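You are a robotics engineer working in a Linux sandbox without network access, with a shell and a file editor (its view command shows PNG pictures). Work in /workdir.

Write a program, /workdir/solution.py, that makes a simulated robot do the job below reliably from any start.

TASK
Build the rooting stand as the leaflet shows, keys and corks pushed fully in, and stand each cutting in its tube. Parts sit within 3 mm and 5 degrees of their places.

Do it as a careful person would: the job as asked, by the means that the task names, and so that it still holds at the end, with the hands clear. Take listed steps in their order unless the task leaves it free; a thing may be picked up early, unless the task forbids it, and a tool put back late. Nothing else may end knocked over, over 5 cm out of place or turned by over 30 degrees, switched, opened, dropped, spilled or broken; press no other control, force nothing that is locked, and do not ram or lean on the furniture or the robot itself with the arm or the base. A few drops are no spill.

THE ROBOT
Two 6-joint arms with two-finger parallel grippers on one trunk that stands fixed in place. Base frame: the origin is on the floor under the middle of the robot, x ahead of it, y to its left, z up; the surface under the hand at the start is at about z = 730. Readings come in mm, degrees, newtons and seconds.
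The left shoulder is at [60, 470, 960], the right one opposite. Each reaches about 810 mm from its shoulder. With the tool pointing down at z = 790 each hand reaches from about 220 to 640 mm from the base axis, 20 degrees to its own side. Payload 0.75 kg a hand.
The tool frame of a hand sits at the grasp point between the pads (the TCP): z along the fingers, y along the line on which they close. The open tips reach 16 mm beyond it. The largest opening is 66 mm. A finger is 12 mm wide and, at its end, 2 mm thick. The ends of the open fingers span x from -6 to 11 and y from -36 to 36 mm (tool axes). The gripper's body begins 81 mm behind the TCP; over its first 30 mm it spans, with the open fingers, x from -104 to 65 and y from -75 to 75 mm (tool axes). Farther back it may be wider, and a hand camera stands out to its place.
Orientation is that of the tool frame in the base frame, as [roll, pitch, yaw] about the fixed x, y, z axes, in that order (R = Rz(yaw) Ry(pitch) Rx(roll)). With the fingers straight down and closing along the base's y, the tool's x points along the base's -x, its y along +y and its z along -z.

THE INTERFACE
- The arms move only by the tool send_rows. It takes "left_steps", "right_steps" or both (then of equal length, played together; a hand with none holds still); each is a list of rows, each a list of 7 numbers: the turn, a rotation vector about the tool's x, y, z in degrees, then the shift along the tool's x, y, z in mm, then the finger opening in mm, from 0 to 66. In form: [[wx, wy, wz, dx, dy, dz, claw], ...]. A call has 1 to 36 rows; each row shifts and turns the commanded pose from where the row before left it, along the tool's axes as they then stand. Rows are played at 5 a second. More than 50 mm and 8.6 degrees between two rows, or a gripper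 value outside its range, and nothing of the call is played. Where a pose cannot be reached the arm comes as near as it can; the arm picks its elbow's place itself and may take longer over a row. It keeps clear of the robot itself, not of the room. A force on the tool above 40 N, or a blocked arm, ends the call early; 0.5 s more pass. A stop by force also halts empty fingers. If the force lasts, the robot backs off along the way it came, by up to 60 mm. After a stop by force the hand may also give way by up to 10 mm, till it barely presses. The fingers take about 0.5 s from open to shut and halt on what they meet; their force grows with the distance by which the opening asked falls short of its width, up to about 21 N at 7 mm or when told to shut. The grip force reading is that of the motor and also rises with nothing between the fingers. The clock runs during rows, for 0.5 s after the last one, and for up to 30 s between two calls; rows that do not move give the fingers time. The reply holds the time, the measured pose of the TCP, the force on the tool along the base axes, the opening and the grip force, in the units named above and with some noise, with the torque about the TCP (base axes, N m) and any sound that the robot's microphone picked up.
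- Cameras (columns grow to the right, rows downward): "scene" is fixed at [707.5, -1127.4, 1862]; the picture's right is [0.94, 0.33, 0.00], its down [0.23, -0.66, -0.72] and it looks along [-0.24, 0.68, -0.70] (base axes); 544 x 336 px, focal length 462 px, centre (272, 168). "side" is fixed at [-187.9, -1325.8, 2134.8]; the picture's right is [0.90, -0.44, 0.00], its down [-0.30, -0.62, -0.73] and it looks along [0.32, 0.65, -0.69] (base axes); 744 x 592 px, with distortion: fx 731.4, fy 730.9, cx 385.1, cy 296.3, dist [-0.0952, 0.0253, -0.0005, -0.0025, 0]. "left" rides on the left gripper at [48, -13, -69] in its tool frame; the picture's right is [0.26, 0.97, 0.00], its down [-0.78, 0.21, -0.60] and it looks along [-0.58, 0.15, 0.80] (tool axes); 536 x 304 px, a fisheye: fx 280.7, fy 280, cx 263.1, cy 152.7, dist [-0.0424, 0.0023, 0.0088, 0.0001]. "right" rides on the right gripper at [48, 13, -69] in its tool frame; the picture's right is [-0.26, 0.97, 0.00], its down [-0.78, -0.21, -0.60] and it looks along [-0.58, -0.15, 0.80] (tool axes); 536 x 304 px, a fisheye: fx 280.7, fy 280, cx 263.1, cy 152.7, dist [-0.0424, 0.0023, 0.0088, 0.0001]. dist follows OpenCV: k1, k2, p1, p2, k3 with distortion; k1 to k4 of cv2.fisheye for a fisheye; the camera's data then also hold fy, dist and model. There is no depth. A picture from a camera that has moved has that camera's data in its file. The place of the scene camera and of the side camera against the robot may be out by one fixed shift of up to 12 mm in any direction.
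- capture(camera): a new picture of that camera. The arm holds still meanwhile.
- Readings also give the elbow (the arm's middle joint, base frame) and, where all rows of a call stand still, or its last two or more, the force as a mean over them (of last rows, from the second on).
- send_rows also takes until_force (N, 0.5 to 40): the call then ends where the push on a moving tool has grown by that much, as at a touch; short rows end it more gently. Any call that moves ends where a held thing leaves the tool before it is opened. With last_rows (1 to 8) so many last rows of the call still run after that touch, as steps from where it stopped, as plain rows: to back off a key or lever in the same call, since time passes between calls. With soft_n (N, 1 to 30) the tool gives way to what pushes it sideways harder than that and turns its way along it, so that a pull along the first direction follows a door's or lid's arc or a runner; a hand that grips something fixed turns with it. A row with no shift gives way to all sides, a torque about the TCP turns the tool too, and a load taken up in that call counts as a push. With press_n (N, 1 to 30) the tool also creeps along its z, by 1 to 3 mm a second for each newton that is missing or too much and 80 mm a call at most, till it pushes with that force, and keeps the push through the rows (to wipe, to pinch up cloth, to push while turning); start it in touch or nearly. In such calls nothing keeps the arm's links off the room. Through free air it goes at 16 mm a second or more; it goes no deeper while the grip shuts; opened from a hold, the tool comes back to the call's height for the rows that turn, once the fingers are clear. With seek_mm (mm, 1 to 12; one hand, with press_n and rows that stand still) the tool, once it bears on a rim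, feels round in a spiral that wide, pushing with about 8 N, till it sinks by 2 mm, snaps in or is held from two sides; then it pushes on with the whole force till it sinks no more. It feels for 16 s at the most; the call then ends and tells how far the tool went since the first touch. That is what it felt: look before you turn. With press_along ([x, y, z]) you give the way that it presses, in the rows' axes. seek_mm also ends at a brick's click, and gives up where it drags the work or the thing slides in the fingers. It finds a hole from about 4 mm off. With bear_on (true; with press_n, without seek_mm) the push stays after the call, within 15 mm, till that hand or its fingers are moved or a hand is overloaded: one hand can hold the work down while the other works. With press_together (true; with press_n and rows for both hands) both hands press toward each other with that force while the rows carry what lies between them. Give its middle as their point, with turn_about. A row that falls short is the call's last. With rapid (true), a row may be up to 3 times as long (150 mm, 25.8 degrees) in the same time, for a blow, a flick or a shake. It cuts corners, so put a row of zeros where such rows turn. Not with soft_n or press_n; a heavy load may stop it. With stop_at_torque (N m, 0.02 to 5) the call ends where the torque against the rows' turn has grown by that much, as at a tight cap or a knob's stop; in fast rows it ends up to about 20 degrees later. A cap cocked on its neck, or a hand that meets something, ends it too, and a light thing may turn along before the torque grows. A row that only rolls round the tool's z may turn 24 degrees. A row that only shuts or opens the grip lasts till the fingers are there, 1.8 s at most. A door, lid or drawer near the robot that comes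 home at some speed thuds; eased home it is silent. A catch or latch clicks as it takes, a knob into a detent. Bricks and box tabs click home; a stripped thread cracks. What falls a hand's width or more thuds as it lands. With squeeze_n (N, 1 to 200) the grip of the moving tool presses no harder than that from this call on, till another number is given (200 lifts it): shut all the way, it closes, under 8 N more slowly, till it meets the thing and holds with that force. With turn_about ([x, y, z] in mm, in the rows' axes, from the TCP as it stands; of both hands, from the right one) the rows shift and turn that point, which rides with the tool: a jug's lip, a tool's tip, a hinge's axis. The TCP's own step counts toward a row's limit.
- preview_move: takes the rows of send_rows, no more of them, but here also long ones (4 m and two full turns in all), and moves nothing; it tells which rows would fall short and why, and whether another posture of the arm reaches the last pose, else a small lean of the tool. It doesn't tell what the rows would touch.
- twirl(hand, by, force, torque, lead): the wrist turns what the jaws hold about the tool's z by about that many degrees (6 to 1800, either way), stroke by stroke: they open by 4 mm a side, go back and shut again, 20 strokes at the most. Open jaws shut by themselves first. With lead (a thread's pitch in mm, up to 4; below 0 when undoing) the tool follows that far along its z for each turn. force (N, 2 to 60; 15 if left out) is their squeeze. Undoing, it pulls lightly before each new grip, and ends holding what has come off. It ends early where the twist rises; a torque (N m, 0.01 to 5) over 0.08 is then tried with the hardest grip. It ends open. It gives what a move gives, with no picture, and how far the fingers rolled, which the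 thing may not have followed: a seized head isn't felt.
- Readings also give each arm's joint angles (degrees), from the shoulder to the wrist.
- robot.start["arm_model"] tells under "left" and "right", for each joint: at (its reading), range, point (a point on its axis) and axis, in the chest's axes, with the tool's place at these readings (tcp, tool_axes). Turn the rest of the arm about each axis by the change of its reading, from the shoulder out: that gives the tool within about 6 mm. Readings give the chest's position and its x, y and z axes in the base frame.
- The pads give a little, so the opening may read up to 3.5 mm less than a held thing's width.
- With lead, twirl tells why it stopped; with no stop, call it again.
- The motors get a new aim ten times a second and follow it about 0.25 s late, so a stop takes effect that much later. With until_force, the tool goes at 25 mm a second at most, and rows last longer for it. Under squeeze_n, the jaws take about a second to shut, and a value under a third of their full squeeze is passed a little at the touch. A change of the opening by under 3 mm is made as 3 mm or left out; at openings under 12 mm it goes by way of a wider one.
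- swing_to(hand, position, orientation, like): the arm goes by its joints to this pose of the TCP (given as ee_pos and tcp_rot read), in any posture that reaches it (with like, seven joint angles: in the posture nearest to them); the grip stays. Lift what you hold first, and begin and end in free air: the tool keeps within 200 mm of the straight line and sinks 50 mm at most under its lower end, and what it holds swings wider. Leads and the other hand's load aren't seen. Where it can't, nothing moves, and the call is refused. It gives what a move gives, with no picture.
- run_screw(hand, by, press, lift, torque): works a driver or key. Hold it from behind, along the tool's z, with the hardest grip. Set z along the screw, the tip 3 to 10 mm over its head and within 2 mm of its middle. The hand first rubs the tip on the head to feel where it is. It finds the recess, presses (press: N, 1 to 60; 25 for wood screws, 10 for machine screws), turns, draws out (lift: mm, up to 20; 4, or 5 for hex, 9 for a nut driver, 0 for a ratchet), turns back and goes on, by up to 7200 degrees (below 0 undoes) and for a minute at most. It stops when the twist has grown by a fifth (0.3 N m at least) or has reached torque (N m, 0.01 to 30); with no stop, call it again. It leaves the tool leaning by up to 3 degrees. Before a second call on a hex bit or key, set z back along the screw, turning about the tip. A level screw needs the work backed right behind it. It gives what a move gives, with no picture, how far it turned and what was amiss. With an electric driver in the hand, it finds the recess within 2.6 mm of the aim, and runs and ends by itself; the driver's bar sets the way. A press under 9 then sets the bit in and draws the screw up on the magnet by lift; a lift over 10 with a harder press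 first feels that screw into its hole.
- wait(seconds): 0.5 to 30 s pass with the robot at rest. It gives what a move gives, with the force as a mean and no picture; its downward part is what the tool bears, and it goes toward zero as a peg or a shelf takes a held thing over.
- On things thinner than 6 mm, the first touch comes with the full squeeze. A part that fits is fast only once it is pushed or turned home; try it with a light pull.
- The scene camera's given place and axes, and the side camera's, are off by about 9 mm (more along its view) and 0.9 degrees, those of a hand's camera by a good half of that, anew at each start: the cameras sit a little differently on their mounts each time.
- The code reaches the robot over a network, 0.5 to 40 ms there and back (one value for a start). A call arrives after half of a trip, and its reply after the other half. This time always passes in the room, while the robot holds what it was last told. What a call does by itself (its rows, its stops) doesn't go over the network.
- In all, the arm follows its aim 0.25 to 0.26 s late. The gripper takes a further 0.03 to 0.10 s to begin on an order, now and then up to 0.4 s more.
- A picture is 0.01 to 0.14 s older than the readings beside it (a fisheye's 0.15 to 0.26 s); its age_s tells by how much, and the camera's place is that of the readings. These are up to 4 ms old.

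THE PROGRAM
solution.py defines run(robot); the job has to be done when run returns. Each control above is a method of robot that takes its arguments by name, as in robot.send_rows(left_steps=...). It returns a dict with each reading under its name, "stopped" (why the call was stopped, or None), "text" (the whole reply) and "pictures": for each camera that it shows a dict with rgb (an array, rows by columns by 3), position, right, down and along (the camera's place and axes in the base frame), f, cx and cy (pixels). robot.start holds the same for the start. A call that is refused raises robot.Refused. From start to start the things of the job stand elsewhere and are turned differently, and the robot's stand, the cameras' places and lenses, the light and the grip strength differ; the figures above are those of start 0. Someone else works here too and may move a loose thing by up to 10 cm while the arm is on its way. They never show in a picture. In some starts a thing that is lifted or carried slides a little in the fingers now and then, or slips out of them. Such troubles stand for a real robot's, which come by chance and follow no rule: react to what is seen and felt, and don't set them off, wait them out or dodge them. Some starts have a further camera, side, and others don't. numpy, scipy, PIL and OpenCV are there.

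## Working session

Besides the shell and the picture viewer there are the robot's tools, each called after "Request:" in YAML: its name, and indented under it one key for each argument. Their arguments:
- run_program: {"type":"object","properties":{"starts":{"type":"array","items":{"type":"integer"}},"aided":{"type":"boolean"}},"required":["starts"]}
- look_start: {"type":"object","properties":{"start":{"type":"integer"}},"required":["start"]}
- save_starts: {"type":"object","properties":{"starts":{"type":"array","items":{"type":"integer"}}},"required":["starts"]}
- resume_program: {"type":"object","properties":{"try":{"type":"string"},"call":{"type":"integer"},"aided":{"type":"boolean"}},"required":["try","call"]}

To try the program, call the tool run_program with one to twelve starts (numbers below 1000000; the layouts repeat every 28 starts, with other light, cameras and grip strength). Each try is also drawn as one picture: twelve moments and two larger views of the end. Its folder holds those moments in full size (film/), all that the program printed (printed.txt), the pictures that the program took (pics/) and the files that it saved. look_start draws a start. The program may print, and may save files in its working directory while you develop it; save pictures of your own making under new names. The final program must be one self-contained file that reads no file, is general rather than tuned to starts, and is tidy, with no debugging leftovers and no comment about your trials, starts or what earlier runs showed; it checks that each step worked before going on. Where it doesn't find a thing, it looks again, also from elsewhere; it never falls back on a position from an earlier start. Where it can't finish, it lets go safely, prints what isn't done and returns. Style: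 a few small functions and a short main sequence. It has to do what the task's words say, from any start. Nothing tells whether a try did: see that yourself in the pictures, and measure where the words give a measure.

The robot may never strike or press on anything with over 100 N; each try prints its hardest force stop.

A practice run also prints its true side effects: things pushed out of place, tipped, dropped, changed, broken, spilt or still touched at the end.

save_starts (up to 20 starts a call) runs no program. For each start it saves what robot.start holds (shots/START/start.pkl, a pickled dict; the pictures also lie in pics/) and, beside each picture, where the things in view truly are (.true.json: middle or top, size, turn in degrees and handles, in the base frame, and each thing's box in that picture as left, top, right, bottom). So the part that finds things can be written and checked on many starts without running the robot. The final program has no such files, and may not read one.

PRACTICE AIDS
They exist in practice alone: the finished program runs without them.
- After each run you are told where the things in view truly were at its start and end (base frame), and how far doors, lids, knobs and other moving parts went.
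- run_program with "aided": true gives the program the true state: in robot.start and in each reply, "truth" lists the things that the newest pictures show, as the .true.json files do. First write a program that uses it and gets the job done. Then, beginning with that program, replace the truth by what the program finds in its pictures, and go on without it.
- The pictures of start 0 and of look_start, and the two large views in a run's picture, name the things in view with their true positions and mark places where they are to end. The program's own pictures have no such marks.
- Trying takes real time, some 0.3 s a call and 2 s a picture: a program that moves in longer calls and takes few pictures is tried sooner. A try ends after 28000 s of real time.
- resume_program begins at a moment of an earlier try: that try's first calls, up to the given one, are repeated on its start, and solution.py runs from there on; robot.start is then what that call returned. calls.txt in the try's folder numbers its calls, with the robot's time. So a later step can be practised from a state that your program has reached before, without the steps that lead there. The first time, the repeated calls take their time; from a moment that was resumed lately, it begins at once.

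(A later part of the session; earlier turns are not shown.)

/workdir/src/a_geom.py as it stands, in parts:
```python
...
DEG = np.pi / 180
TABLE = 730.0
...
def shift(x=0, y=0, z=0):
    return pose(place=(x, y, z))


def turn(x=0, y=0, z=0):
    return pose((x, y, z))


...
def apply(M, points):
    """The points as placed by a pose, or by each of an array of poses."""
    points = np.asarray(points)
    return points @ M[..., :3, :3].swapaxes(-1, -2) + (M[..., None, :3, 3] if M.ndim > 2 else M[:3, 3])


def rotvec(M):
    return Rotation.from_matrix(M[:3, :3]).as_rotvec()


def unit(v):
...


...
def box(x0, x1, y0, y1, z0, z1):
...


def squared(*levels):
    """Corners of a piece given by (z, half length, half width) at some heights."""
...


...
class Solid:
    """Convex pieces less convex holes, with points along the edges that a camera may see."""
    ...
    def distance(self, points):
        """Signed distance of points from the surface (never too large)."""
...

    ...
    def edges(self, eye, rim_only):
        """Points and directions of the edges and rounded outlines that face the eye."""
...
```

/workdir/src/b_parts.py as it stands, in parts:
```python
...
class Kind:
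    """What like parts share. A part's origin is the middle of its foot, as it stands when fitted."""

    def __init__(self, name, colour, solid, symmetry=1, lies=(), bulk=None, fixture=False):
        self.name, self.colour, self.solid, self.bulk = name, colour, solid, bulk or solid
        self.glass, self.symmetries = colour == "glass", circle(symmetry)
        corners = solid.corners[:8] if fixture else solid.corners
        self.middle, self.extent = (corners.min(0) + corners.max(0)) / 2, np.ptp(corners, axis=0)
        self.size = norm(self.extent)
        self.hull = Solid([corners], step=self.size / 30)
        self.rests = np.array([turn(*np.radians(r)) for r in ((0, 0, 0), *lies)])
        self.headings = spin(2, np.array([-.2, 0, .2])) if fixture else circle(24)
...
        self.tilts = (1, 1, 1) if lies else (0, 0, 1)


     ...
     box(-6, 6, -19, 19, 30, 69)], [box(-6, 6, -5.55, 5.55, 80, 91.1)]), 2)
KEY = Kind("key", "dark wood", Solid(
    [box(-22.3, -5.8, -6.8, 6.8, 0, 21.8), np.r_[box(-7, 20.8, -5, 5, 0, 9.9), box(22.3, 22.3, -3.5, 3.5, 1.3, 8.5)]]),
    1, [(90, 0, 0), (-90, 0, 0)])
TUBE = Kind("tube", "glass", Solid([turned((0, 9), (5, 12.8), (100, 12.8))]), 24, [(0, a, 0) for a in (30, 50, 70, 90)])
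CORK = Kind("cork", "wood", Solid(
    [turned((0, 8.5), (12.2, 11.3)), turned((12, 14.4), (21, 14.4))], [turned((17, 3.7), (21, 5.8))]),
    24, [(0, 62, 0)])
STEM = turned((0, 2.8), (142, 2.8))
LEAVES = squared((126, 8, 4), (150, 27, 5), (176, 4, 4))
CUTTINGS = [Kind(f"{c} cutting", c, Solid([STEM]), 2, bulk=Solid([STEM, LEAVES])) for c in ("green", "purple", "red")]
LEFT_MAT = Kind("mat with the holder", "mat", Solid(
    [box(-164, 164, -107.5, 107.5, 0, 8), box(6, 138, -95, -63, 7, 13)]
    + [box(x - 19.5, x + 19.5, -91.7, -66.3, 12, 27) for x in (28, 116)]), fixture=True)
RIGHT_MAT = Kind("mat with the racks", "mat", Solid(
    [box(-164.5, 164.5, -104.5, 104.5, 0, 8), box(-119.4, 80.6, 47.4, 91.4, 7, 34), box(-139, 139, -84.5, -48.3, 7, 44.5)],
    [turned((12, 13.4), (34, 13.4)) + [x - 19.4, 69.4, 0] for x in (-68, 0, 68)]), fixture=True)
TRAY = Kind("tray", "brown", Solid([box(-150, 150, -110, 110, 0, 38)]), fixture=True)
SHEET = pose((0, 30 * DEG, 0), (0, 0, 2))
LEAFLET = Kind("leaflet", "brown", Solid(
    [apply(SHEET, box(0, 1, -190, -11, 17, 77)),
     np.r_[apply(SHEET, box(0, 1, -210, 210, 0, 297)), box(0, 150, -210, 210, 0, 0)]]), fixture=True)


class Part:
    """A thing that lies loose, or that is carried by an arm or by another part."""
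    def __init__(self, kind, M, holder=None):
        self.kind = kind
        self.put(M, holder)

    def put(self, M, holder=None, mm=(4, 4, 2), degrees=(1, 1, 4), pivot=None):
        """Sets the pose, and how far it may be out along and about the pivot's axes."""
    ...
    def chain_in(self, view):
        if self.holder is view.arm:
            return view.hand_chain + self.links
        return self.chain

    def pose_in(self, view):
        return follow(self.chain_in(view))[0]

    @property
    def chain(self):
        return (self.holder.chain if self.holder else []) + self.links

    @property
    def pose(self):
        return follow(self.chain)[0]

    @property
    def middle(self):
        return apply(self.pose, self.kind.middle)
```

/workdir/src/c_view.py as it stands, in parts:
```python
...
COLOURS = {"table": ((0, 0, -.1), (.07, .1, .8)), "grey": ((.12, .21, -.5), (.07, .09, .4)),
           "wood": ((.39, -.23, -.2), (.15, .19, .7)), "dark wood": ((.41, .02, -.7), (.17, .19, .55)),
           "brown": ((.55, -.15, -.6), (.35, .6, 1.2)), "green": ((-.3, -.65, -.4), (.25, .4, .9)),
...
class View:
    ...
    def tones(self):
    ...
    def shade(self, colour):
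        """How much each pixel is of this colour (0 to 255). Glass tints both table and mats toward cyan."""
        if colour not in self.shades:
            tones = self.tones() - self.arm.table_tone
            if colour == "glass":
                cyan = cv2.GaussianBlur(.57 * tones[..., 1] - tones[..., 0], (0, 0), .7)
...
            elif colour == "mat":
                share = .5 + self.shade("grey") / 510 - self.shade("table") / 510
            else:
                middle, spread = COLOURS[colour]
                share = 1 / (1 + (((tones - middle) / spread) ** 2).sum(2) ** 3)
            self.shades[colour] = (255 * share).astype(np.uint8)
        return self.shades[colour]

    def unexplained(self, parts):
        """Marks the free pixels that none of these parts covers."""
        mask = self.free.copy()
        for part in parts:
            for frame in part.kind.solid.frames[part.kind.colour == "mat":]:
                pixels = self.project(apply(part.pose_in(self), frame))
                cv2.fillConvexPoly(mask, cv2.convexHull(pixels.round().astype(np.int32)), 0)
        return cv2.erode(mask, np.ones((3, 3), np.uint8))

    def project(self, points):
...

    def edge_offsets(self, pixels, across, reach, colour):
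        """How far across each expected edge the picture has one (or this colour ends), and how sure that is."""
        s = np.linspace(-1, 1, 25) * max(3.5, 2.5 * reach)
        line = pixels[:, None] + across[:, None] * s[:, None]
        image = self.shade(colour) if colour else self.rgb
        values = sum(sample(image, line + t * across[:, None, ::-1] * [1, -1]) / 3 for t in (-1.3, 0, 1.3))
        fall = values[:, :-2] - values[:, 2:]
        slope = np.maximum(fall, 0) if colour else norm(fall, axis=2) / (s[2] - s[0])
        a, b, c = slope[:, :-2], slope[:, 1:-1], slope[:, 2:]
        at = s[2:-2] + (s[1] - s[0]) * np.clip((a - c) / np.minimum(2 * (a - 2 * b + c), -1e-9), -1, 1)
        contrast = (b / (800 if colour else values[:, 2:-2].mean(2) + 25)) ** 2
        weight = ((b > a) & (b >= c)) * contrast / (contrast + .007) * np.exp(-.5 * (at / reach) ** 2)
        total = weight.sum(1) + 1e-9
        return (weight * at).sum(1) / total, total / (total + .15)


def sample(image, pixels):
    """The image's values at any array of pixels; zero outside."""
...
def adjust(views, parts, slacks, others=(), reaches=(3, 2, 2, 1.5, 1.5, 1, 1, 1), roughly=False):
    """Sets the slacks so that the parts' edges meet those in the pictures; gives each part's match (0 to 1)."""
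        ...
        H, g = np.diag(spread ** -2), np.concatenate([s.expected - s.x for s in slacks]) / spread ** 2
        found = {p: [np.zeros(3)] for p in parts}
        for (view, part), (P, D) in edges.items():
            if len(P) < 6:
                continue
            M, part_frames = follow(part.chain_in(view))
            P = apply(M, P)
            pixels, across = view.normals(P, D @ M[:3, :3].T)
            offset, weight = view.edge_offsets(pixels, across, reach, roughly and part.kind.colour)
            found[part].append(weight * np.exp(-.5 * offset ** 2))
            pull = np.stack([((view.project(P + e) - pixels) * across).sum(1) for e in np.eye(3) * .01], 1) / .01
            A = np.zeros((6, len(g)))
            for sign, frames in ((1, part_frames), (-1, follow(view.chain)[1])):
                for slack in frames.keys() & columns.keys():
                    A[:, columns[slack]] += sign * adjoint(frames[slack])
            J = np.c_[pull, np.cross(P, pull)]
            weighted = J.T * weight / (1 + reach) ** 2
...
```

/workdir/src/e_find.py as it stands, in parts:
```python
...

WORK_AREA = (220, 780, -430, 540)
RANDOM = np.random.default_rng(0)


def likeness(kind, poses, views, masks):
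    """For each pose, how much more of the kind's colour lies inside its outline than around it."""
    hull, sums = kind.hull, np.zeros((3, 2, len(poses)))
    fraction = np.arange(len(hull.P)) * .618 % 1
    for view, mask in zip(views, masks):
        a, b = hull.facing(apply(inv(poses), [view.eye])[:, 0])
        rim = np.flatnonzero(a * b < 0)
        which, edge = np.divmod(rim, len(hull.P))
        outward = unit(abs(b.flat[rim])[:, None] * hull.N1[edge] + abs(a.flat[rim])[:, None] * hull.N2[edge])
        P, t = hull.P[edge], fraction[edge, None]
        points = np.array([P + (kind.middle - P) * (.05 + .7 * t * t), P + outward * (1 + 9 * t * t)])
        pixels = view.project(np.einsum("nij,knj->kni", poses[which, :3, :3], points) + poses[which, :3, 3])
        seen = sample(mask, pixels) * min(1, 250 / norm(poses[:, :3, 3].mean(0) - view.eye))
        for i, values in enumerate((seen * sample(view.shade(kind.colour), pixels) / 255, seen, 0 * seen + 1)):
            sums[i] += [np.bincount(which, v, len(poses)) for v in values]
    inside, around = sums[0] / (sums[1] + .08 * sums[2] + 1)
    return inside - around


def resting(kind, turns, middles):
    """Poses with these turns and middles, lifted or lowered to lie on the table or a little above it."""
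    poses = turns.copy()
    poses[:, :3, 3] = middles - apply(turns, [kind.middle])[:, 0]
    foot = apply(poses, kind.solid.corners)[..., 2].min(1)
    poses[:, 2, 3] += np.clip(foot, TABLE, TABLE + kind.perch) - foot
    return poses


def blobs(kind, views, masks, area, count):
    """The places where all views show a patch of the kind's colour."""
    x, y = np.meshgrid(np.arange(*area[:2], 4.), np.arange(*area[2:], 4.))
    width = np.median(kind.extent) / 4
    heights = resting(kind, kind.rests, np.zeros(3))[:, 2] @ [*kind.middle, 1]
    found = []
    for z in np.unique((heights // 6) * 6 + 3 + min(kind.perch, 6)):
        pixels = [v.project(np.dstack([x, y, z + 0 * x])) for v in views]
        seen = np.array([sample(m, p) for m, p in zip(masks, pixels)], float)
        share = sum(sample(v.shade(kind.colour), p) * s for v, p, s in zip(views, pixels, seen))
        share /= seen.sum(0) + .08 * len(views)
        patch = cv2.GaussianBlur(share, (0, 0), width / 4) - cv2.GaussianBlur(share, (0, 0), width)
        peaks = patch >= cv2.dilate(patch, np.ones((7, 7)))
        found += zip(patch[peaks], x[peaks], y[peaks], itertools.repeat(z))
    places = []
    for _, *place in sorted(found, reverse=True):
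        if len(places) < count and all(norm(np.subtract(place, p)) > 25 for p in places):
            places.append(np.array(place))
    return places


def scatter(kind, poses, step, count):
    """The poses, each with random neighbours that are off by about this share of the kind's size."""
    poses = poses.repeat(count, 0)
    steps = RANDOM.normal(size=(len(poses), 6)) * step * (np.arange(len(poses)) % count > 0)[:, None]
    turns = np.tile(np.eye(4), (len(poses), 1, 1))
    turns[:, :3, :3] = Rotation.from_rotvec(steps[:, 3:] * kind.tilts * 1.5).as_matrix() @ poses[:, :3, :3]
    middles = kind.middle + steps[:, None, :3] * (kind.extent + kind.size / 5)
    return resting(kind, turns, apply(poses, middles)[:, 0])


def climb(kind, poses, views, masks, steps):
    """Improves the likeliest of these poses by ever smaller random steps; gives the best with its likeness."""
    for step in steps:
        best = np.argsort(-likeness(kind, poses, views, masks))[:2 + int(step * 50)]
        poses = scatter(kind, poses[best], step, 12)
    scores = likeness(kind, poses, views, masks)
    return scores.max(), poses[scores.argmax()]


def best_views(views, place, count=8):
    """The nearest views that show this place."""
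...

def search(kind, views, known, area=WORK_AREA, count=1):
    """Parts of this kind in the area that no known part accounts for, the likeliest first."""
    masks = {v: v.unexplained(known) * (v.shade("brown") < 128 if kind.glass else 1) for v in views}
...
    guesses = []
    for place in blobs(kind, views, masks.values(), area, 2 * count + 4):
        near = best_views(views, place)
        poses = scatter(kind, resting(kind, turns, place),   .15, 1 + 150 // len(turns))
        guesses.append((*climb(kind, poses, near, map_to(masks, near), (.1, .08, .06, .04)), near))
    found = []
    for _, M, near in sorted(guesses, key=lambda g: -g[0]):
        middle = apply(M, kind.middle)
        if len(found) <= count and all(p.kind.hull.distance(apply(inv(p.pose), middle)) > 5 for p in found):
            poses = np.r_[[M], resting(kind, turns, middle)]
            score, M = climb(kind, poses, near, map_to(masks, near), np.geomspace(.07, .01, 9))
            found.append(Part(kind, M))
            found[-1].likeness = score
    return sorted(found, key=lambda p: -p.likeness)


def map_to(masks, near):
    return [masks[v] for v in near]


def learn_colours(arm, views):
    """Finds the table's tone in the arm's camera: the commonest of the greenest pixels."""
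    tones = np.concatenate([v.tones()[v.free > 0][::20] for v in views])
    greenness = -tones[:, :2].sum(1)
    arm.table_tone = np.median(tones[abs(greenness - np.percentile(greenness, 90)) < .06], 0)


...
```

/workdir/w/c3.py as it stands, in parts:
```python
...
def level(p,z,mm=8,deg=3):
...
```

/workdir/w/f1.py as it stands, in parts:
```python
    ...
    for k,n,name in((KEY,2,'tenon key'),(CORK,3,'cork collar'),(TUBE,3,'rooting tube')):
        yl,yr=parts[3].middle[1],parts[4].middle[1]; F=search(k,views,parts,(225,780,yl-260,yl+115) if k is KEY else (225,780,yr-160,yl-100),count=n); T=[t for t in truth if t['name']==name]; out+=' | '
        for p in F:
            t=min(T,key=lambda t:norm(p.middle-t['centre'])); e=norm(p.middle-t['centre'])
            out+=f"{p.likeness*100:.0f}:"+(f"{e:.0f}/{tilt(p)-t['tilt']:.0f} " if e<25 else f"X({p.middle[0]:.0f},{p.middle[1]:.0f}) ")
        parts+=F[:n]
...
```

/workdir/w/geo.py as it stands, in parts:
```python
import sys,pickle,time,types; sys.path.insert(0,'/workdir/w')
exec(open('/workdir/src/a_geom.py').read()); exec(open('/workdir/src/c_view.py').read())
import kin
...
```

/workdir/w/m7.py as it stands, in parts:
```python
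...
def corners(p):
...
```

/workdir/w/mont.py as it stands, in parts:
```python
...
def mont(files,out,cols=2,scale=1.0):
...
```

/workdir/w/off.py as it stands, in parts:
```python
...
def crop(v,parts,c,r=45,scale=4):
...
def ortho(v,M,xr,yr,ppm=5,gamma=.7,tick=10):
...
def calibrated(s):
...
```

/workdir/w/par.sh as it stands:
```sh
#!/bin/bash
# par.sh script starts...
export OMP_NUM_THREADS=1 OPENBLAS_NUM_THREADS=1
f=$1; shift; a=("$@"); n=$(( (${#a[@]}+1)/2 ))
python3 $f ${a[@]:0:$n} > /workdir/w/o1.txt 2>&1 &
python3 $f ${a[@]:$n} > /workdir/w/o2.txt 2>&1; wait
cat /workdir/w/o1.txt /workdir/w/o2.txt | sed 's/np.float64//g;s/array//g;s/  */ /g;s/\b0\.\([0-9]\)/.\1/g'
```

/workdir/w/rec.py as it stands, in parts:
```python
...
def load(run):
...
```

View /workdir/w/a.png

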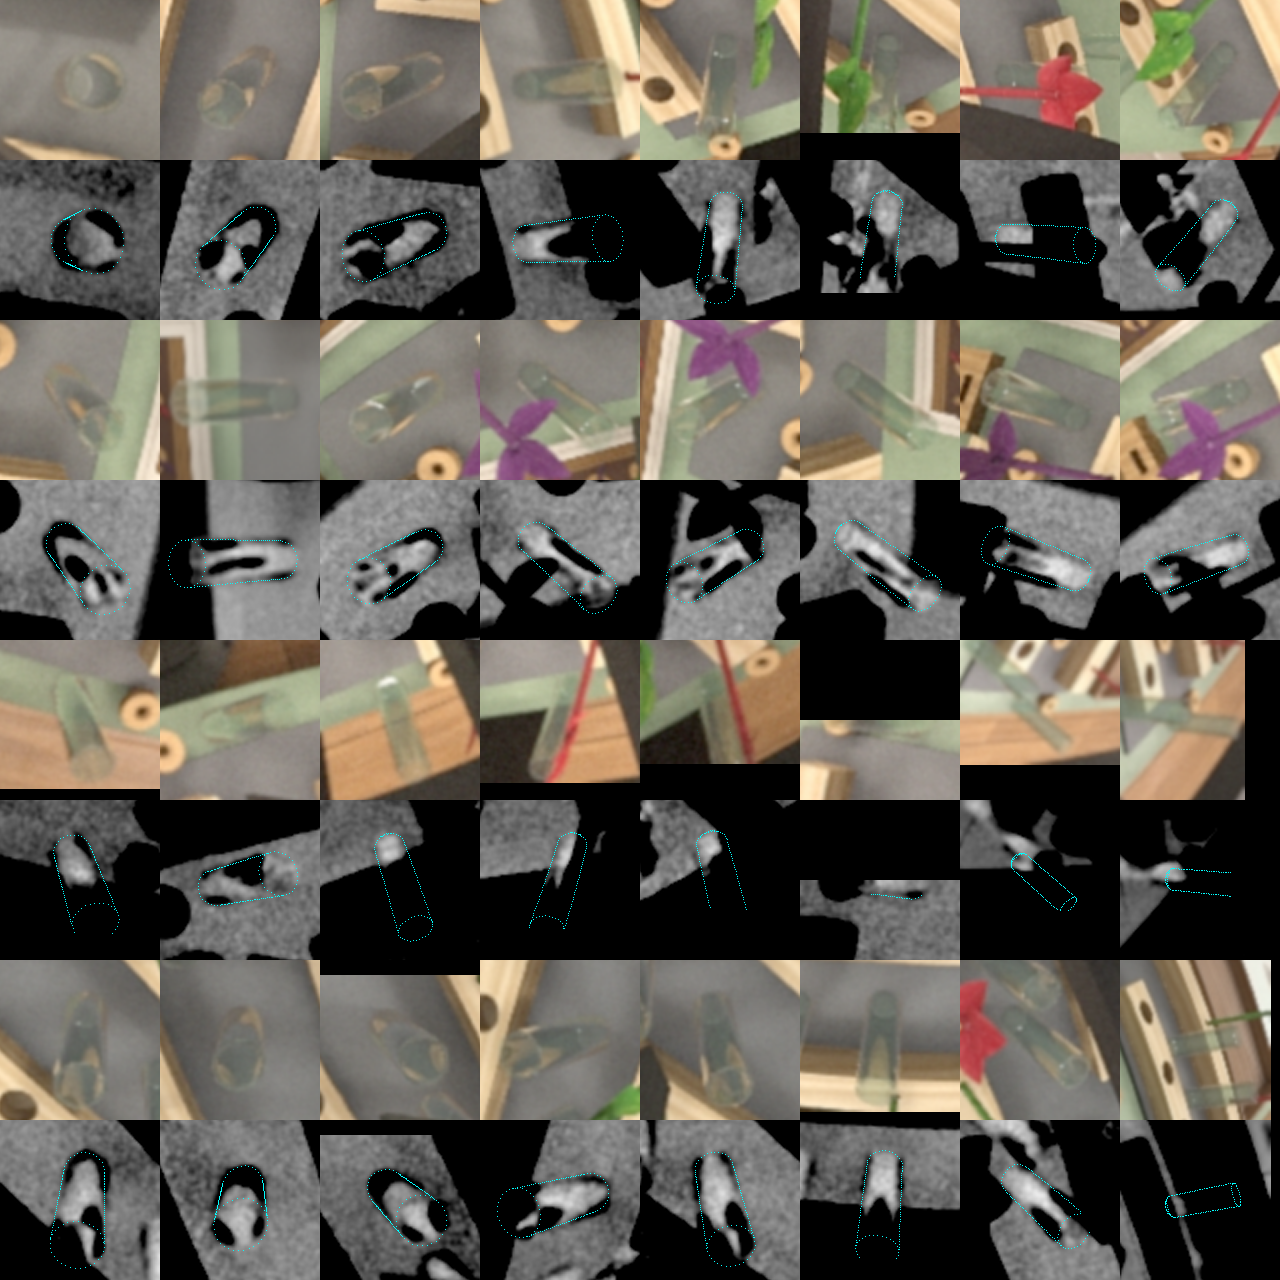

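```bash
cd /workdir; python3 - <<'E'
s=open('/workdir/src/c_view.py').read()
s=s.replace('''                share = np.clip(cyan / .055 - .1, 0, 1) * (self.rgb.max(2) < 235) * (tones[..., 2] > -1.1)
''','''                plain = np.float32(abs(cyan) < .04)
                cyan -= cv2.blur(cyan * plain, (61, 61)) / (cv2.blur(plain, (61, 61)) + .05)
                share = np.clip(np.maximum(cyan, -.6 * cyan) / .04 - .25, 0, 1)
''')
s=s.replace('"dark wood": ((.41, .02, -.7), (.17, .19, .55))','"dark wood": ((.41, .03, -.65), (.2, .2, .65)),\n           "ground": ((.08, .1, -.35), (.2, .25, .7))')
s=s.replace("Glass tints both table and mats toward cyan.","Glass is what slightly tints the table or a mat.")
s=s.replace("def edge_offsets(self, pixels, across, reach, colour):","def edge_offsets(self, pixels, across, reach, colour, faint=False):")
s=s.replace("contrast / (contrast + .007)","contrast / (contrast + (.001 if faint else .007))").replace("roughly and part.kind.colour)","roughly and part.kind.colour, part.kind.glass)")
open('/workdir/src/c_view.py','w').write(s)
s=open('/workdir/src/e_find.py').read()
a=s.index("def search("); b=s.index("def learn_colours")
s=s[:a]+'''def search(kind, views, known, area=WORK_AREA, count=1):
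    """Parts of this kind in the area that no known part accounts for, the likeliest first."""
    masks = {v: v.unexplained(known, kind.glass) for v in views}
    guesses = []
    for place in blobs(kind, views, masks, area, 2 * count + 4):
        near = {v: masks[v] for v in best_views(views, place)}
        turns = (kind.headings[:, None] @ kind.rests).reshape(-1, 4, 4)
        guesses.append((*climb(kind, turns, place, near, (.1, .08, .06, .04)), near))
    found = []
    for _, M, near in sorted(guesses, key=lambda g: -g[0]):
        middle = apply(M, kind.middle)
        if len(found) <= count and all(kind.hull.distance(apply(inv(p.pose), middle)) > 8 for p in found):
            tries = [polish(kind, headings @ rest, middle, near, known)
                     for rest in kind.rests for headings in np.array_split(kind.headings, 2)]
            found.append(max(tries, key=lambda p: p.score))
    return sorted(found, key=lambda p: -p.score)


def polish(kind, turns, middle, masks, known):
    """The part that fits best near this place, first by its colour and then by its edges."""
    score, M = climb(kind, turns, middle, masks, np.geomspace(.08, .015, 7))
    part = Part(kind, M)
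    part.put(M, mm=4, degrees=np.add(kind.tilts(M) * 8, .05))
    part.match = adjust(list(masks), [part], [part.slack], known, np.geomspace(3, 1, 9))[part]
    part.likeness = likeness(kind, part.pose[None], masks)[0]
    part.score = part.match + part.likeness
    return part


'''+s[b:]
s=s.replace("def likeness(kind, poses, views, masks):","def likeness(kind, poses, masks):").replace("for view, mask in zip(views, masks):","for view, mask in masks.items():")
s=s.replace("for m, p in zip(masks, pixels)","for m, p in zip(masks.values(), pixels)")
s=s.replace('''def climb(kind, poses, views, masks, steps):
    """Improves the likeliest of these poses by ever smaller random steps; gives the best with its likeness."""
''','''def climb(kind, turns, place, masks, steps):
    """The likeliest pose near these turns and this place, by ever smaller random steps, with its likeness."""
    poses = scatter(kind, resting(kind, turns, place), 1.5 * steps[0], 1 + int(1200 * steps[0]) // len(turns))
''').replace("likeness(kind, poses, views, masks)","likeness(kind, poses, masks)").replace("kind.tilts * 1.5","kind.tilts(poses) * 1.5")
open('/workdir/src/e_find.py','w').write(s)
s=open('/workdir/src/b_parts.py').read()
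s=s.replace("        self.tilts = (1, 1, 1) if lies else (0, 0, 1)\n",'''
    def tilts(self, poses):
        """About which axes such a part may be turned: what stands on its foot stands level."""
        free = (poses[..., 2, 2] < .999) | (self is KEY)
        return np.stack([free, free, free | True], -1)
''').replace("[(0, a, 0) for a in (30, 50, 70, 90)]","[(0, 55, 0), (0, 85, 0)]")
open('/workdir/src/b_parts.py','w').write(s)
s=open('/workdir/src/c_view.py').read()
s=s.replace('''    def unexplained(self, parts):
        """Marks the free pixels that none of these parts covers."""
        mask = self.free.copy()
''','''    def unexplained(self, parts, ground_only):
        """Marks the free pixels that none of these parts covers."""
        mask = self.free * (self.shade("ground") > 128 if ground_only else np.uint8(1))
''').replace("return cv2.erode(mask, np.ones((3, 3), np.uint8))","return cv2.erode(mask, np.ones((5, 5), np.uint8))")
open('/workdir/src/c_view.py','w').write(s)
E
sed -i 's/{p.likeness\*100:.0f}:/{p.likeness*100:.0f}+{p.match*100:.0f}:/; s/X({p.middle\[0\]:.0f},{p.middle\[1\]:.0f})/X/; s/(225,780,yl-260/(225,parts[3].middle[0]+100,yl-260/' w/f1.py; w/par.sh w/f1.py $(seq 0 27)
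```

```text
 0 | 41+80:2/1 22+77:3/-0 13+52:X | 68+70:1/0 61+67:2/-1 49+69:2/0 15+52:X | 35+78:3/0 35+73:2/1 31+75:2/0 29+61:X 25
 1 | 45+74:2/2 39+76:1/2 12+49:X | 65+65:0/0 61+65:2/0 61+62:1/0 19+45:X | 34+68:1/0 31+67:7/-6 26+68:2/0 19+62:X 21
 2 | 38+77:7/1 26+76:6/0 12+50:X | 69+69:4/0 66+70:5/0 41+58:12/-12 17+44:X | 34+76:5/0 31+72:6/-0 35+67:4/0 27+58:X 19
 3 | 46+78:3/1 26+66:4/14 14+37:X | 58+70:5/-0 57+69:4/0 48+72:5/0 19+51:X | 31+78:5/0 34+73:3/0 30+77:5/0 29+61:X 19
 4 | 46+82:1/1 32+79:1/-2 14+48:X | 55+71:1/-1 46+69:1/0 42+68:1/0 16+39:X | 45+75:1/1 38+71:1/0 34+73:1/0 19+56:X 23
 5 | 39+79:1/2 40+77:2/0 15+50:X | 61+71:1/0 60+68:1/0 44+75:2/0 14+42:X | 32+80:1/0 33+76:1/0 32+75:1/0 15+61:X 24
 6 | 35+80:1/2 28+77:2/-4 7+51:X | 62+74:2/0 59+73:3/0 54+72:1/0 10+34:X | 49+77:1/0 40+78:3/1 38+77:2/0 22+67:X 26
 7 | 50+78:2/2 46+78:2/1 12+49:X | 64+71:1/0 45+71:1/1 43+70:3/1 14+48:X | 37+78:1/0 35+77:2/0 34+73:1/0 29+59:X 28
 8 | 47+78:1/2 40+79:0/-0 15+50:X | 65+71:1/-0 64+70:2/0 46+72:1/0 16+39:X | 30+73:1/0 27+71:10/18 23+73:2/0 24+62:X 25
 9 | 41+77:1/1 28+76:2/1 11+46:X | 62+71:1/0 61+70:1/0 53+71:2/0 19+45:X | 37+74:4/0 35+75:8/0 27+74:8/0 15+63:X 26
10 | 47+77:1/2 15+52:X 13+47:X | 62+73:1/0 54+72:2/1 34+67:2/0 11+44:X | 37+79:5/1 36+78:3/1 31+76:1/1 30+76:1/0 28
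11 | 45+76:2/1 34+78:2/-1 15+50:X | 67+73:2/0 64+73:3/0 61+74:5/0 16+46:X | 31+82:3/0 36+76:2/0 28+75:2/0 22+60:X 27
12 | 41+76:2/3 30+71:3/-3 12+50:X | 66+67:0/0 57+66:1/3 43+70:3/2 17+39:X | 33+75:2/0 35+71:3/0 31+69:2/0 22+61:X 26
13 | 36+77:5/2 23+75:3/0 11+51:X | 64+75:2/0 66+70:3/0 58+71:3/-2 12+43:X | 54+73:2/-1 40+75:3/2 26+78:5/0 27+66:X 24
14 | 49+75:2/1 38+74:1/-1 19+38:X | 66+68:2/0 62+70:1/0 61+68:1/0 15+43:X | 41+72:14/2 31+79:1/0 29+77:1/0 26+61:X 22
15 | 47+79:1/-1 49+76:2/2 13+45:X | 58+66:2/0 55+65:2/0 40+71:1/0 18+42:X | 46+67:4/-4 32+66:1/0 31+67:2/0 22+53:X 24
16 | 39+74:2/3 35+77:2/3 10+50:X | 67+70:3/0 63+69:2/0 61+68:2/3 18+48:X | 43+78:2/2 42+76:3/-0 31+77:2/0 24+58:X 22
17 | 40+78:1/1 39+78:1/1 15+47:X | 66+67:1/0 62+69:1/0 47+70:1/-2 16+49:X | 54+77:2/1 36+75:1/0 35+74:1/0 27+58:X 19
18 | 41+79:0/1 35+75:1/-2 14+50:X | 66+67:1/0 58+69:1/0 50+71:1/0 14+37:X | 42+71:2/3 42+71:2/6 30+73:1/0 25+75:2/0 23
19 | 44+79:0/1 35+78:1/-2 12+48:X | 56+69:1/-3 46+73:1/0 35+65:1/0 13+38:X | 53+77:1/0 41+71:1/0 32+56:X 18+55:X 24
20 | 52+76:2/1 45+76:1/1 8+47:X | 65+70:2/0 50+71:3/0 50+71:2/0 11+41:X | 34+74:2/0 31+77:1/0 25+79:1/0 23+63:X 21
21 | 40+78:0/1 41+69:1/21 11+54:X | 58+68:1/0 52+64:1/9 43+70:1/0 18+50:X | 33+78:1/0 30+80:1/0 32+73:2/0 16+71:X 24
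22 | 47+74:2/2 33+77:3/1 13+46:X | 69+68:2/0 67+70:1/0 59+68:2/0 13+43:X | 35+76:9/0 32+74:2/0 24+77:2/0 20+60:X 23
23 | 36+79:2/1 24+78:2/0 9+48:X | 63+71:1/0 57+74:1/0 42+62:1/0 17+40:X | 49+79:2/-0 45+72:7/10 36+73:2/0 35+55:X 23
24 | 47+78:2/1 27+77:3/1 11+50:X | 56+67:2/0 53+66:3/0 49+67:2/0 15+44:X | 34+78:2/0 30+78:2/0 32+76:2/0 25+60:X 24
25 | 50+78:1/2 28+61:8/31 10+53:X | 52+71:2/0 47+70:1/0 40+72:2/-1 13+40:X | 35+71:2/2 29+75:1/0 28+73:1/0 27+61:X 24
26 | 45+71:1/0 32+72:1/2 10+43:X | 60+64:3/0 49+62:2/0 41+66:2/0 17+39:X | 33+71:2/0 26+74:3/0 21+72:1/0 26+61:X 25
27 | 50+73:1/1 26+62:5/100 14+39:X | 66+68:2/0 62+68:3/0 62+65:2/0 18+38:X | 42+66:4/1 30+70:2/0 29+52:X 22+53:X 27
```

```bash
cd /workdir; python3 - <<'E'
s=open('/workdir/src/e_find.py').read()
a=s.index("    found = []\n    for _, M, near"); b=s.index("def polish")
s=s[:a]+'''    found = []
    for score, M, near in sorted(guesses, key=lambda g: -g[0]):
        middle = apply(M, kind.middle)
        if len(found) < count and score > .1 and not any(p.covers(middle) for p in found):
            tries = [polish(kind, headings @ rest, middle, near, known)
                     for rest in kind.rests for headings in np.array_split(kind.headings, 2)]
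            part = max(tries, key=lambda p: p.match + p.likeness)
            if part.seen and not any(p.covers(part.middle) for p in found):
                found.append(part)
    return found


'''+s[b:]
s=s.replace("    part.score = part.match + part.likeness\n","").replace("area, 2 * count + 4)","area, 3 * count + 3)")
open('/workdir/src/e_find.py','w').write(s)
s=open('/workdir/src/b_parts.py').read()
s=s.replace('''        self.kind = kind
''','''        self.kind, self.match, self.likeness = kind, 0, 0
''')
s+='''
    @property
    def seen(self):
        """Whether the pictures of the last fit bear this pose out."""
        return self.match > (.645 if self.kind.glass else .57) and self.likeness > .15

    def covers(self, point):
        return self.kind.hull.distance(apply(inv(self.pose), point)) < 6
'''
open('/workdir/src/b_parts.py','w').write(s)
E
cat > w/f1.py <<'E'
exec(open('/workdir/w/off.py').read())
def tilt(p): return np.arccos(np.clip(p.pose[2,2],-1,1))/DEG
for s in map(int,sys.argv[1:]):
    arms,views,truth,parts=calibrated(s); t0=time.time(); out=f'{s:2d}'; yl,yr=parts[3].middle[1],parts[4].middle[1]
    for k,n,name in(*[(k,1,k.name) for k in CUTTINGS],(KEY,2,'tenon key'),(CORK,3,'cork collar'),(TUBE,3,'rooting tube')):
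        F=search(k,views,parts,(225,780,yl-260,yl+115) if k is KEY else (225,780,yr-160,yl-100),count=n); T=[t for t in truth if t['name']==name]; out+=' |'
        for t in T:
            p=min(F,key=lambda p:norm(p.middle-t['centre']),default=None); e=norm((p.middle-t['centre'])[:2]) if p else 99
            if e>5 or abs(tilt(p)-t['tilt'])>6 or k in CUTTINGS and s<3: out+=f" {name[-4:]}{np.array(t['centre']).round()}t{t['tilt']}"+(f"={p.likeness*100:.0f}+{p.match*100:.0f}:{e:.0f}/{tilt(p):.0f}" if e<99 else 'MISS')
        parts+=F
    print(out,round(time.time()-t0))
    c=pickle.load(open(f'w/cal_{s}.pkl','rb')); c['small']=[(p.kind.name,p.pose) for p in parts[9:]]; pickle.dump(c,open(f'w/cal_{s}.pkl','wb'))
E
w/par.sh w/f1.py $(seq 0 27) | tr -d '|' | tr -s ' '
```

```text
 0 ting[ 443. -272. 830.]t2=27+72:2/0 ting[ 544. -270. 832.]t2=25+73:2/0 ting[ 343. -272. 829.]t2MISS 25
 1 ting[ 433. -319. 830.]t1MISS ting[ 534. -315. 832.]t2MISS ting[ 334. -317. 829.]t2=18+66:2/0 31
 2 ting[ 445. -233. 830.]t1MISS ting[ 546. -232. 832.]t2=23+68:6/0 ting[ 345. -227. 829.]t2=21+66:6/0 key[274. 224. 746.]t16MISS key[336. 304. 749.]t0=38+77:7/2 llar[ 264. -240. 742.]t62=41+70:7/62 llar[ 308. -159. 748.]t0=67+70:5/0 tube[ 674. -231. 743.]t90=27+73:6/90 tube[290. -75. 788.]t0=32+76:5/0 32
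 3 ting[ 549. -252. 832.]t2MISS ting[ 349. -253. 829.]t2=17+67:5/0 key[255. 199. 745.]t13=46+77:81/2 29
 4 ting[ 496. -229. 830.]t1MISS ting[ 396. -224. 829.]t2MISS 35
 5 ting[ 495. -319. 830.]t1MISS ting[ 596. -315. 832.]t2MISS 32
 6 26
 7 ting[ 439. -267. 830.]t1MISS ting[ 540. -263. 832.]t2MISS 24
 8 ting[ 495. -320. 830.]t1MISS ting[ 596. -316. 832.]t2MISS ting[ 395. -318. 829.]t2MISS 25
 9 ting[ 441. -331. 830.]t1MISS ting[ 542. -327. 832.]t2MISS ting[ 342. -327. 829.]t2MISS 22
10 ting[ 490. -268. 830.]t1MISS ting[ 390. -266. 829.]t2MISS key[671. 185. 741.]t0=31+74:2/12 23
11 ting[ 498. -322. 830.]t1MISS ting[ 599. -316. 832.]t2MISS 22
12 ting[ 508. -331. 830.]t1MISS ting[ 609. -333. 832.]t2MISS key[318. 178. 748.]t19MISS 24
13 key[272. 315. 748.]t20MISS 24
14 ting[ 538. -316. 830.]t1MISS ting[ 639. -308. 832.]t2MISS ting[ 438. -318. 829.]t2MISS tube[512. -98. 757.]t72=41+68:17/92 29
15 ting[ 436. -270. 830.]t1MISS ting[ 537. -266. 832.]t2MISS 26
16 25
17 ting[ 488. -329. 830.]t1MISS ting[ 588. -321. 832.]t2MISS ting[ 388. -331. 829.]t2MISS 29
18 ting[ 490. -220. 830.]t1MISS tube[ 705. -146. 757.]t72=38+73:1/108 34
19 ting[ 497. -319. 830.]t1MISS ting[ 598. -314. 832.]t2MISS ting[ 398. -317. 829.]t2MISS 33
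20 24
21 ting[ 541. -266. 832.]t2MISS ting[ 345. -271. 829.]t2MISS key[291. 168. 749.]t0=38+74:1/10 26
22 23
23 ting[ 473. -257. 830.]t2MISS ting[ 572. -237. 832.]t2MISS ting[ 375. -275. 829.]t2MISS key[254. 195. 745.]t12=36+79:81/1 23
24 ting[ 346. -245. 829.]t2MISS 22
25 ting[ 447. -256. 830.]t1MISS 22
26 25
27 ting[ 435. -216. 830.]t1MISS tube[650. -55. 758.]t71=39+70:4/109 35
```

```bash
cd /workdir; cat > w/v1.py <<'E'
exec(open('/workdir/w/off.py').read())
rows=[]
for s,c in((2,(274,224,746)),(12,(318,178,748)),(3,(255,199,745))):
    arms,views,truth,parts=calibrated(s); c=np.array(c); A=[];B=[]
    for v in best_views(views,c,5):
        A.append(crop(v,[],c,36,2)); keep=v.rgb; v.rgb=np.dstack([v.shade('dark wood')]*3); B.append(crop(v,[],c,36,2)); v.rgb=keep
    rows+=A+B
    print(np.array(blobs(KEY,views,{v:v.unexplained(parts,False) for v in views},(225,780,0,450),12))[:,:2].tolist())
mont(rows,'w/a.png',10,1)
arms,views,truth,parts=calibrated(0); rows=[]
for t in truth:
    if 'cutting' in t['name']:
        M=shift(*t['centre'])@turn(z=t['yaw']*DEG)@shift(z=-87)@turn(x=np.pi/2); c=apply(M,[0,150,0])
        vs=sorted(views,key=lambda v:-abs(unit(v.eye-c)@M[:3,2])/norm(v.eye-c)*sample(v.free,v.project(c+box(-25,25,-25,25,-25,25))).min())[:2]
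        rows+=[ortho(v,M,(-40,40),(100,185),3,.8,20) for v in vs]
mont([cv2.imread('w/a.png'),np.hstack(rows)],'w/a.png',1,1)
E
python3 w/v1.py
```

```text
[[593.0, 324.0], [665.0, 368.0], [337.0, 292.0], [645.0, 448.0], [609.0, 448.0], [273.0, 228.0], [641.0, 408.0], [729.0, 448.0], [333.0, 324.0], [237.0, 68.0], [241.0, 204.0], [241.0, 232.0]]
[[401.0, 92.0], [333.0, 188.0], [689.0, 352.0], [677.0, 412.0], [709.0, 280.0], [637.0, 368.0], [301.0, 172.0], [681.0, 320.0], [777.0, 360.0], [745.0, 448.0], [281.0, 232.0], [777.0, 448.0]]
[[329.0, 176.0], [645.0, 348.0], [245.0, 192.0], [621.0, 424.0], [577.0, 432.0], [705.0, 424.0], [225.0, 304.0], [225.0, 332.0], [669.0, 408.0], [225.0, 360.0], [713.0, 448.0], [225.0, 152.0]]
```

View /workdir/w/a.png

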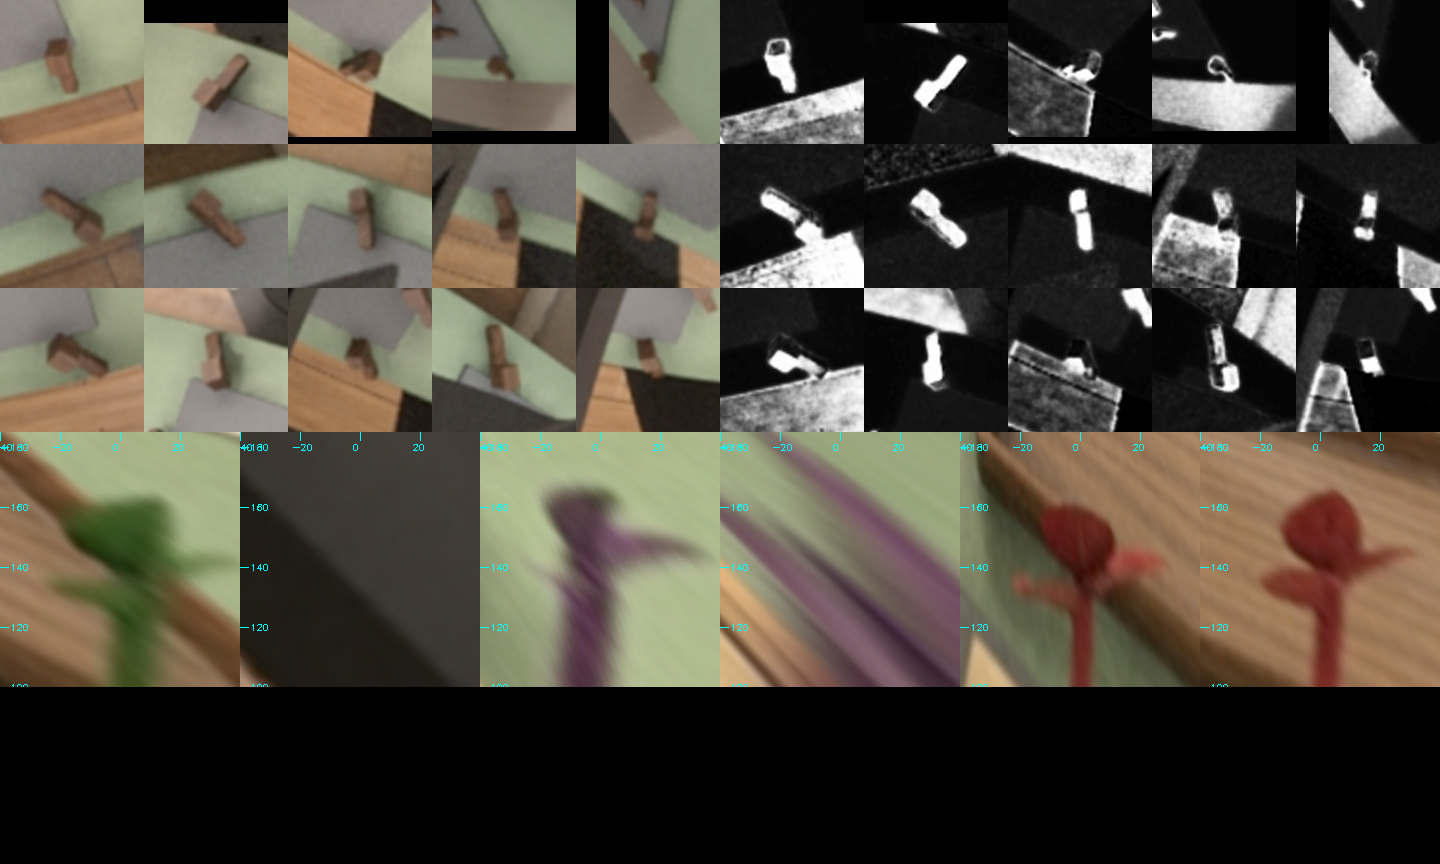

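```bash
cd /workdir; cat > w/v1.py <<'E'
exec(open('/workdir/w/off.py').read())
rows=[]
for s in(0,22):
  arms,views,truth,parts=calibrated(s)
  for t in truth:
    if 'cutting' in t['name']:
        M=shift(*t['centre'])@turn(z=(t['yaw']+90)*DEG)@shift(z=-87)@turn(x=np.pi/2); c=apply(M,[0,150,0])
        vs=sorted(views,key=lambda v:-abs(unit(v.eye-c)@M[:3,2])/norm(v.eye-c)**.5*sample(v.free,v.project(c+box(-15,15,-15,15,-20,20))).mean()**2)[:2]
        rows+=[ortho(v,M,(-40,40),(100,185),2.6,.8,20) for v in vs]
mont(rows,'w/a.png',6,1)
E
python3 w/v1.py
```

```text
(no output)
```

View /workdir/w/a.png

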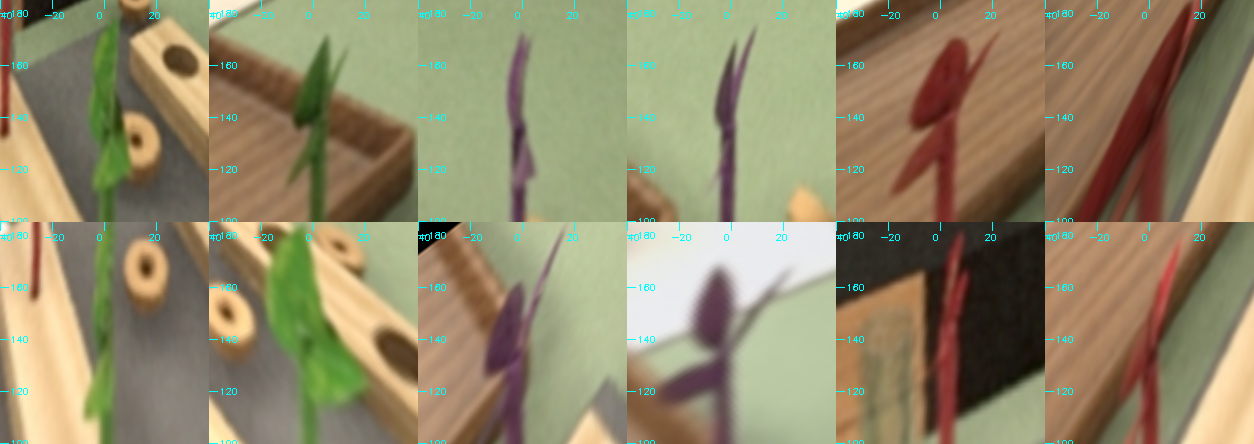

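```bash
cd /workdir; python3 - <<'E'
s=open('/workdir/src/b_parts.py').read()
s=s.replace("lies=(), bulk=None, fixture=False):","lies=(), bulk=None, mark=None, fixture=False):")
s=s.replace('corners = solid.corners[:8] if fixture else solid.corners','corners = solid.corners if mark is None else mark')
s=s.replace("self.perch = 14 if lies else 0 if fixture else 8","self.perch = (0, 0) if fixture else (12, 12) if bulk else (0, 14)")
s=s.replace('KEY = Kind("key", "dark wood"','KEY = Kind("key", "brown"')
s=s.replace("2, bulk=Solid([STEM, LEAVES]))","2, bulk=Solid([STEM, LEAVES]), mark=LEAVES)")
s=s.replace("LEAVES = squared((126, 8, 4), (150, 27, 5), (176, 4, 4))","LEAVES = squared((124, 6, 3), (142, 27, 4), (174, 5, 4))")
s=s.replace("LEFT_MAT = Kind(","MAT = box(-164, 164, -106, 106, 0, 8)\nLEFT_MAT = Kind(").replace("for x in (28, 116)]), fixture","for x in (28, 116)]), mark=MAT, fixture").replace("for x in (-68, 0, 68)]), fixture","for x in (-68, 0, 68)]), mark=MAT, fixture")
s=s.replace('''LEAFLET = Kind("leaflet", "brown", Solid(
    [apply(SHEET, box(0, 1, -190, -11, 17, 77)),
     np.r_[apply(SHEET, box(0, 1, -210, 210, 0, 297)), box(0, 150, -210, 210, 0, 0)]]), fixture=True)
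''','''LEAFLET = Kind("leaflet", "brown", Solid([np.r_[apply(SHEET, box(0, 1, -210, 210, 0, 297)), box(0, 150, -210, 210, 0, 0)]]),
               mark=apply(SHEET, box(0, 1, -190, -11, 17, 77)), fixture=True)
GAP = Kind("gap before the table", "", Solid([box(-140, 0, y, y + 100, -2, -1) for y in range(-500, 600, 100)], step=10))
CLUTTER = Kind("other things", "", Solid([box(x, x + 110, 120, 300, 0, 85) for x in range(-190, 250, 110)], step=10))
''')
s=s.replace("| (self is KEY)","| (self is KEY or self in CUTTINGS)")
open('/workdir/src/b_parts.py','w').write(s)
s=open('/workdir/src/e_find.py').read()
s=s.replace("np.clip(foot, TABLE, TABLE + kind.perch)","np.clip(foot, *np.add(TABLE, kind.perch))").replace("+ 3 + min(kind.perch, 6))","+ 3 + np.ptp(kind.perch) // 2)")
s=s.replace("v.unexplained(known, kind.glass) for","v.unexplained([] if kind in CUTTINGS else known, kind.glass) for")
s=s.replace("WORK_AREA = (220, 780, -430, 540)\n","").replace("area=WORK_AREA,","area,")
s+='''

def level(part, height, mm=6, degrees=3):
    """Takes the part as standing level at this height over the table."""
    M = part.pose
    flat = pose((0, 0, np.arctan2(M[1, 0], M[0, 0])), (*M[:2, 3], TABLE + height))
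    part.put(flat, mm=(mm, mm, .2), degrees=(.02, .02, degrees))
    return part


def table_edge(views):
    """The x at which the table begins."""
    x, y = np.meshgrid(np.arange(180., 360), np.arange(-400., 450, 10))
    pixels = [v.project(np.dstack([x, y, TABLE + 0 * x])) for v in views]
    votes = sum(sample(v.free, p) * (sample(v.shade("table"), p) - 128.) for v, p in zip(views, pixels))
    return np.percentile(x[0, np.cumsum(votes, 1).argmin(1)], 30)
'''
open('/workdir/src/e_find.py','w').write(s)
s=open('/workdir/w/f1.py').read()
s=s.replace("    for k,n,name in","    edge=table_edge(views); out+=f' {edge:.0f}'; parts+=[Part(GAP,shift(edge,0,TABLE)),Part(CLUTTER,parts[3].pose)]\n    for k,n,name in").replace("(225,780,","(edge,780,").replace("parts[9:]","parts[11:]")
s=s.replace("or k in CUTTINGS and s<3:","or k in CUTTINGS and abs((rotvec(p.pose)[2]/DEG-t['yaw']+90)%180-90)>12:").replace("{tilt(p):.0f}","{tilt(p):.0f}/{rotvec(p.pose)[2]/DEG%180:.0f}")
open('/workdir/w/f1.py','w').write(s)
E
w/par.sh w/f1.py $(seq 0 27) | tr -d '|' | tr -s ' '
```

```text
 0 238 ting[ 443. -272. 830.]t2=38+61:3/16/143 ting[ 343. -272. 829.]t2=21+76:3/2/101 25
 1 233 ting[ 534. -315. 832.]t2=29+60:6/7/135 ting[ 334. -317. 829.]t2=29+57:8/9/84 23
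 2 249 ting[ 546. -232. 832.]t2=26+75:9/3/145 ting[ 345. -227. 829.]t2MISS key[274. 224. 746.]t16=39+75:6/16/165 key[336. 304. 749.]t0=39+75:95/16/165 llar[ 264. -240. 742.]t62=66+70:94/0/90 llar[ 308. -159. 748.]t0=66+70:5/0/90 tube[290. -75. 788.]t0=31+75:5/0/35 26
 3 239 ting[ 448. -256. 830.]t1=30+77:4/2/137 ting[ 349. -253. 829.]t2=25+58:8/16/158 25
 4 290 ting[ 496. -229. 830.]t1MISS ting[ 396. -224. 829.]t2MISS 22
 5 293 ting[ 596. -315. 832.]t2MISS ting[ 395. -317. 829.]t2=28+71:2/1/116 21
 6 232 ting[ 430. -172. 830.]t1=34+59:1/12/149 ting[ 331. -168. 829.]t2=27+61:4/14/157 21
 7 239 ting[ 340. -265. 829.]t2MISS llar[ 259. -254. 742.]t62=49+63:2/0/66 23
 8 294 ting[ 596. -316. 832.]t2=26+65:8/8/152 ting[ 395. -318. 829.]t2=30+77:4/2/117 tube[ 708. -218. 767.]t56=30+71:5/71/179 21
 9 242 ting[ 441. -331. 830.]t1=29+57:2/9/159 ting[ 342. -327. 829.]t2MISS 22
10 289 ting[ 490. -268. 830.]t1=32+57:4/18/135 ting[ 591. -264. 832.]t2=29+59:8/12/149 ting[ 390. -266. 829.]t2=32+57:3/8/147 24
11 287 ting[ 398. -322. 829.]t2MISS 24
12 291 ting[ 508. -331. 830.]t1MISS ting[ 609. -333. 832.]t2MISS ting[ 408. -322. 829.]t2MISS 20
13 241 ting[ 457. -180. 830.]t2MISS ting[ 558. -179. 832.]t2MISS ting[ 357. -179. 829.]t2MISS 24
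14 331 ting[ 639. -308. 832.]t2=25+59:6/11/151 tube[512. -98. 757.]t72=41+71:23/99/115 25
15 237 ting[ 436. -270. 830.]t1MISS ting[ 336. -268. 829.]t2MISS 28
16 240 ting[ 327. -208. 829.]t2=23+59:10/14/166 24
17 288 ting[ 488. -329. 830.]t1MISS ting[ 588. -321. 832.]t2MISS ting[ 388. -331. 829.]t2=22+78:2/2/165 26
18 289 ting[ 591. -216. 832.]t2MISS ting[ 390. -218. 829.]t2MISS tube[ 705. -146. 757.]t72=39+73:1/108/95 22
19 287 ting[ 497. -319. 830.]t1MISS ting[ 598. -314. 832.]t2MISS ting[ 398. -317. 829.]t2MISS 20
20 237 ting[ 538. -168. 832.]t2=29+59:5/8/163 ting[ 337. -170. 829.]t2=30+58:6/19/159 25
21 240 ting[ 541. -266. 832.]t2=31+60:7/6/154 ting[ 345. -271. 829.]t2MISS 25
22 242 ting[ 440. -170. 830.]t1=37+61:6/5/159 ting[ 541. -166. 832.]t2=30+61:6/5/156 ting[ 340. -168. 829.]t2MISS 28
23 235 ting[ 473. -257. 830.]t2=37+60:1/10/159 ting[ 572. -237. 832.]t2MISS ting[ 375. -275. 829.]t2MISS tube[375. -42. 756.]t74=42+71:3/89/84 22
24 241 ting[ 445. -237. 830.]t1MISS ting[ 545. -222. 832.]t2=34+78:6/3/158 ting[ 346. -245. 829.]t2MISS 22
25 242 ting[ 548. -250. 832.]t2=23+60:6/5/152 ting[ 347. -255. 829.]t2MISS llar[ 271. -267. 742.]t62=43+63:4/0/72 22
26 237 ting[ 537. -266. 832.]t2MISS ting[ 337. -268. 829.]t2MISS 25
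27 359 ting[ 536. -212. 832.]t2MISS ting[ 335. -214. 829.]t2MISS key[258. 223. 741.]t0MISS llar[296. -30. 742.]t62MISS 20
```

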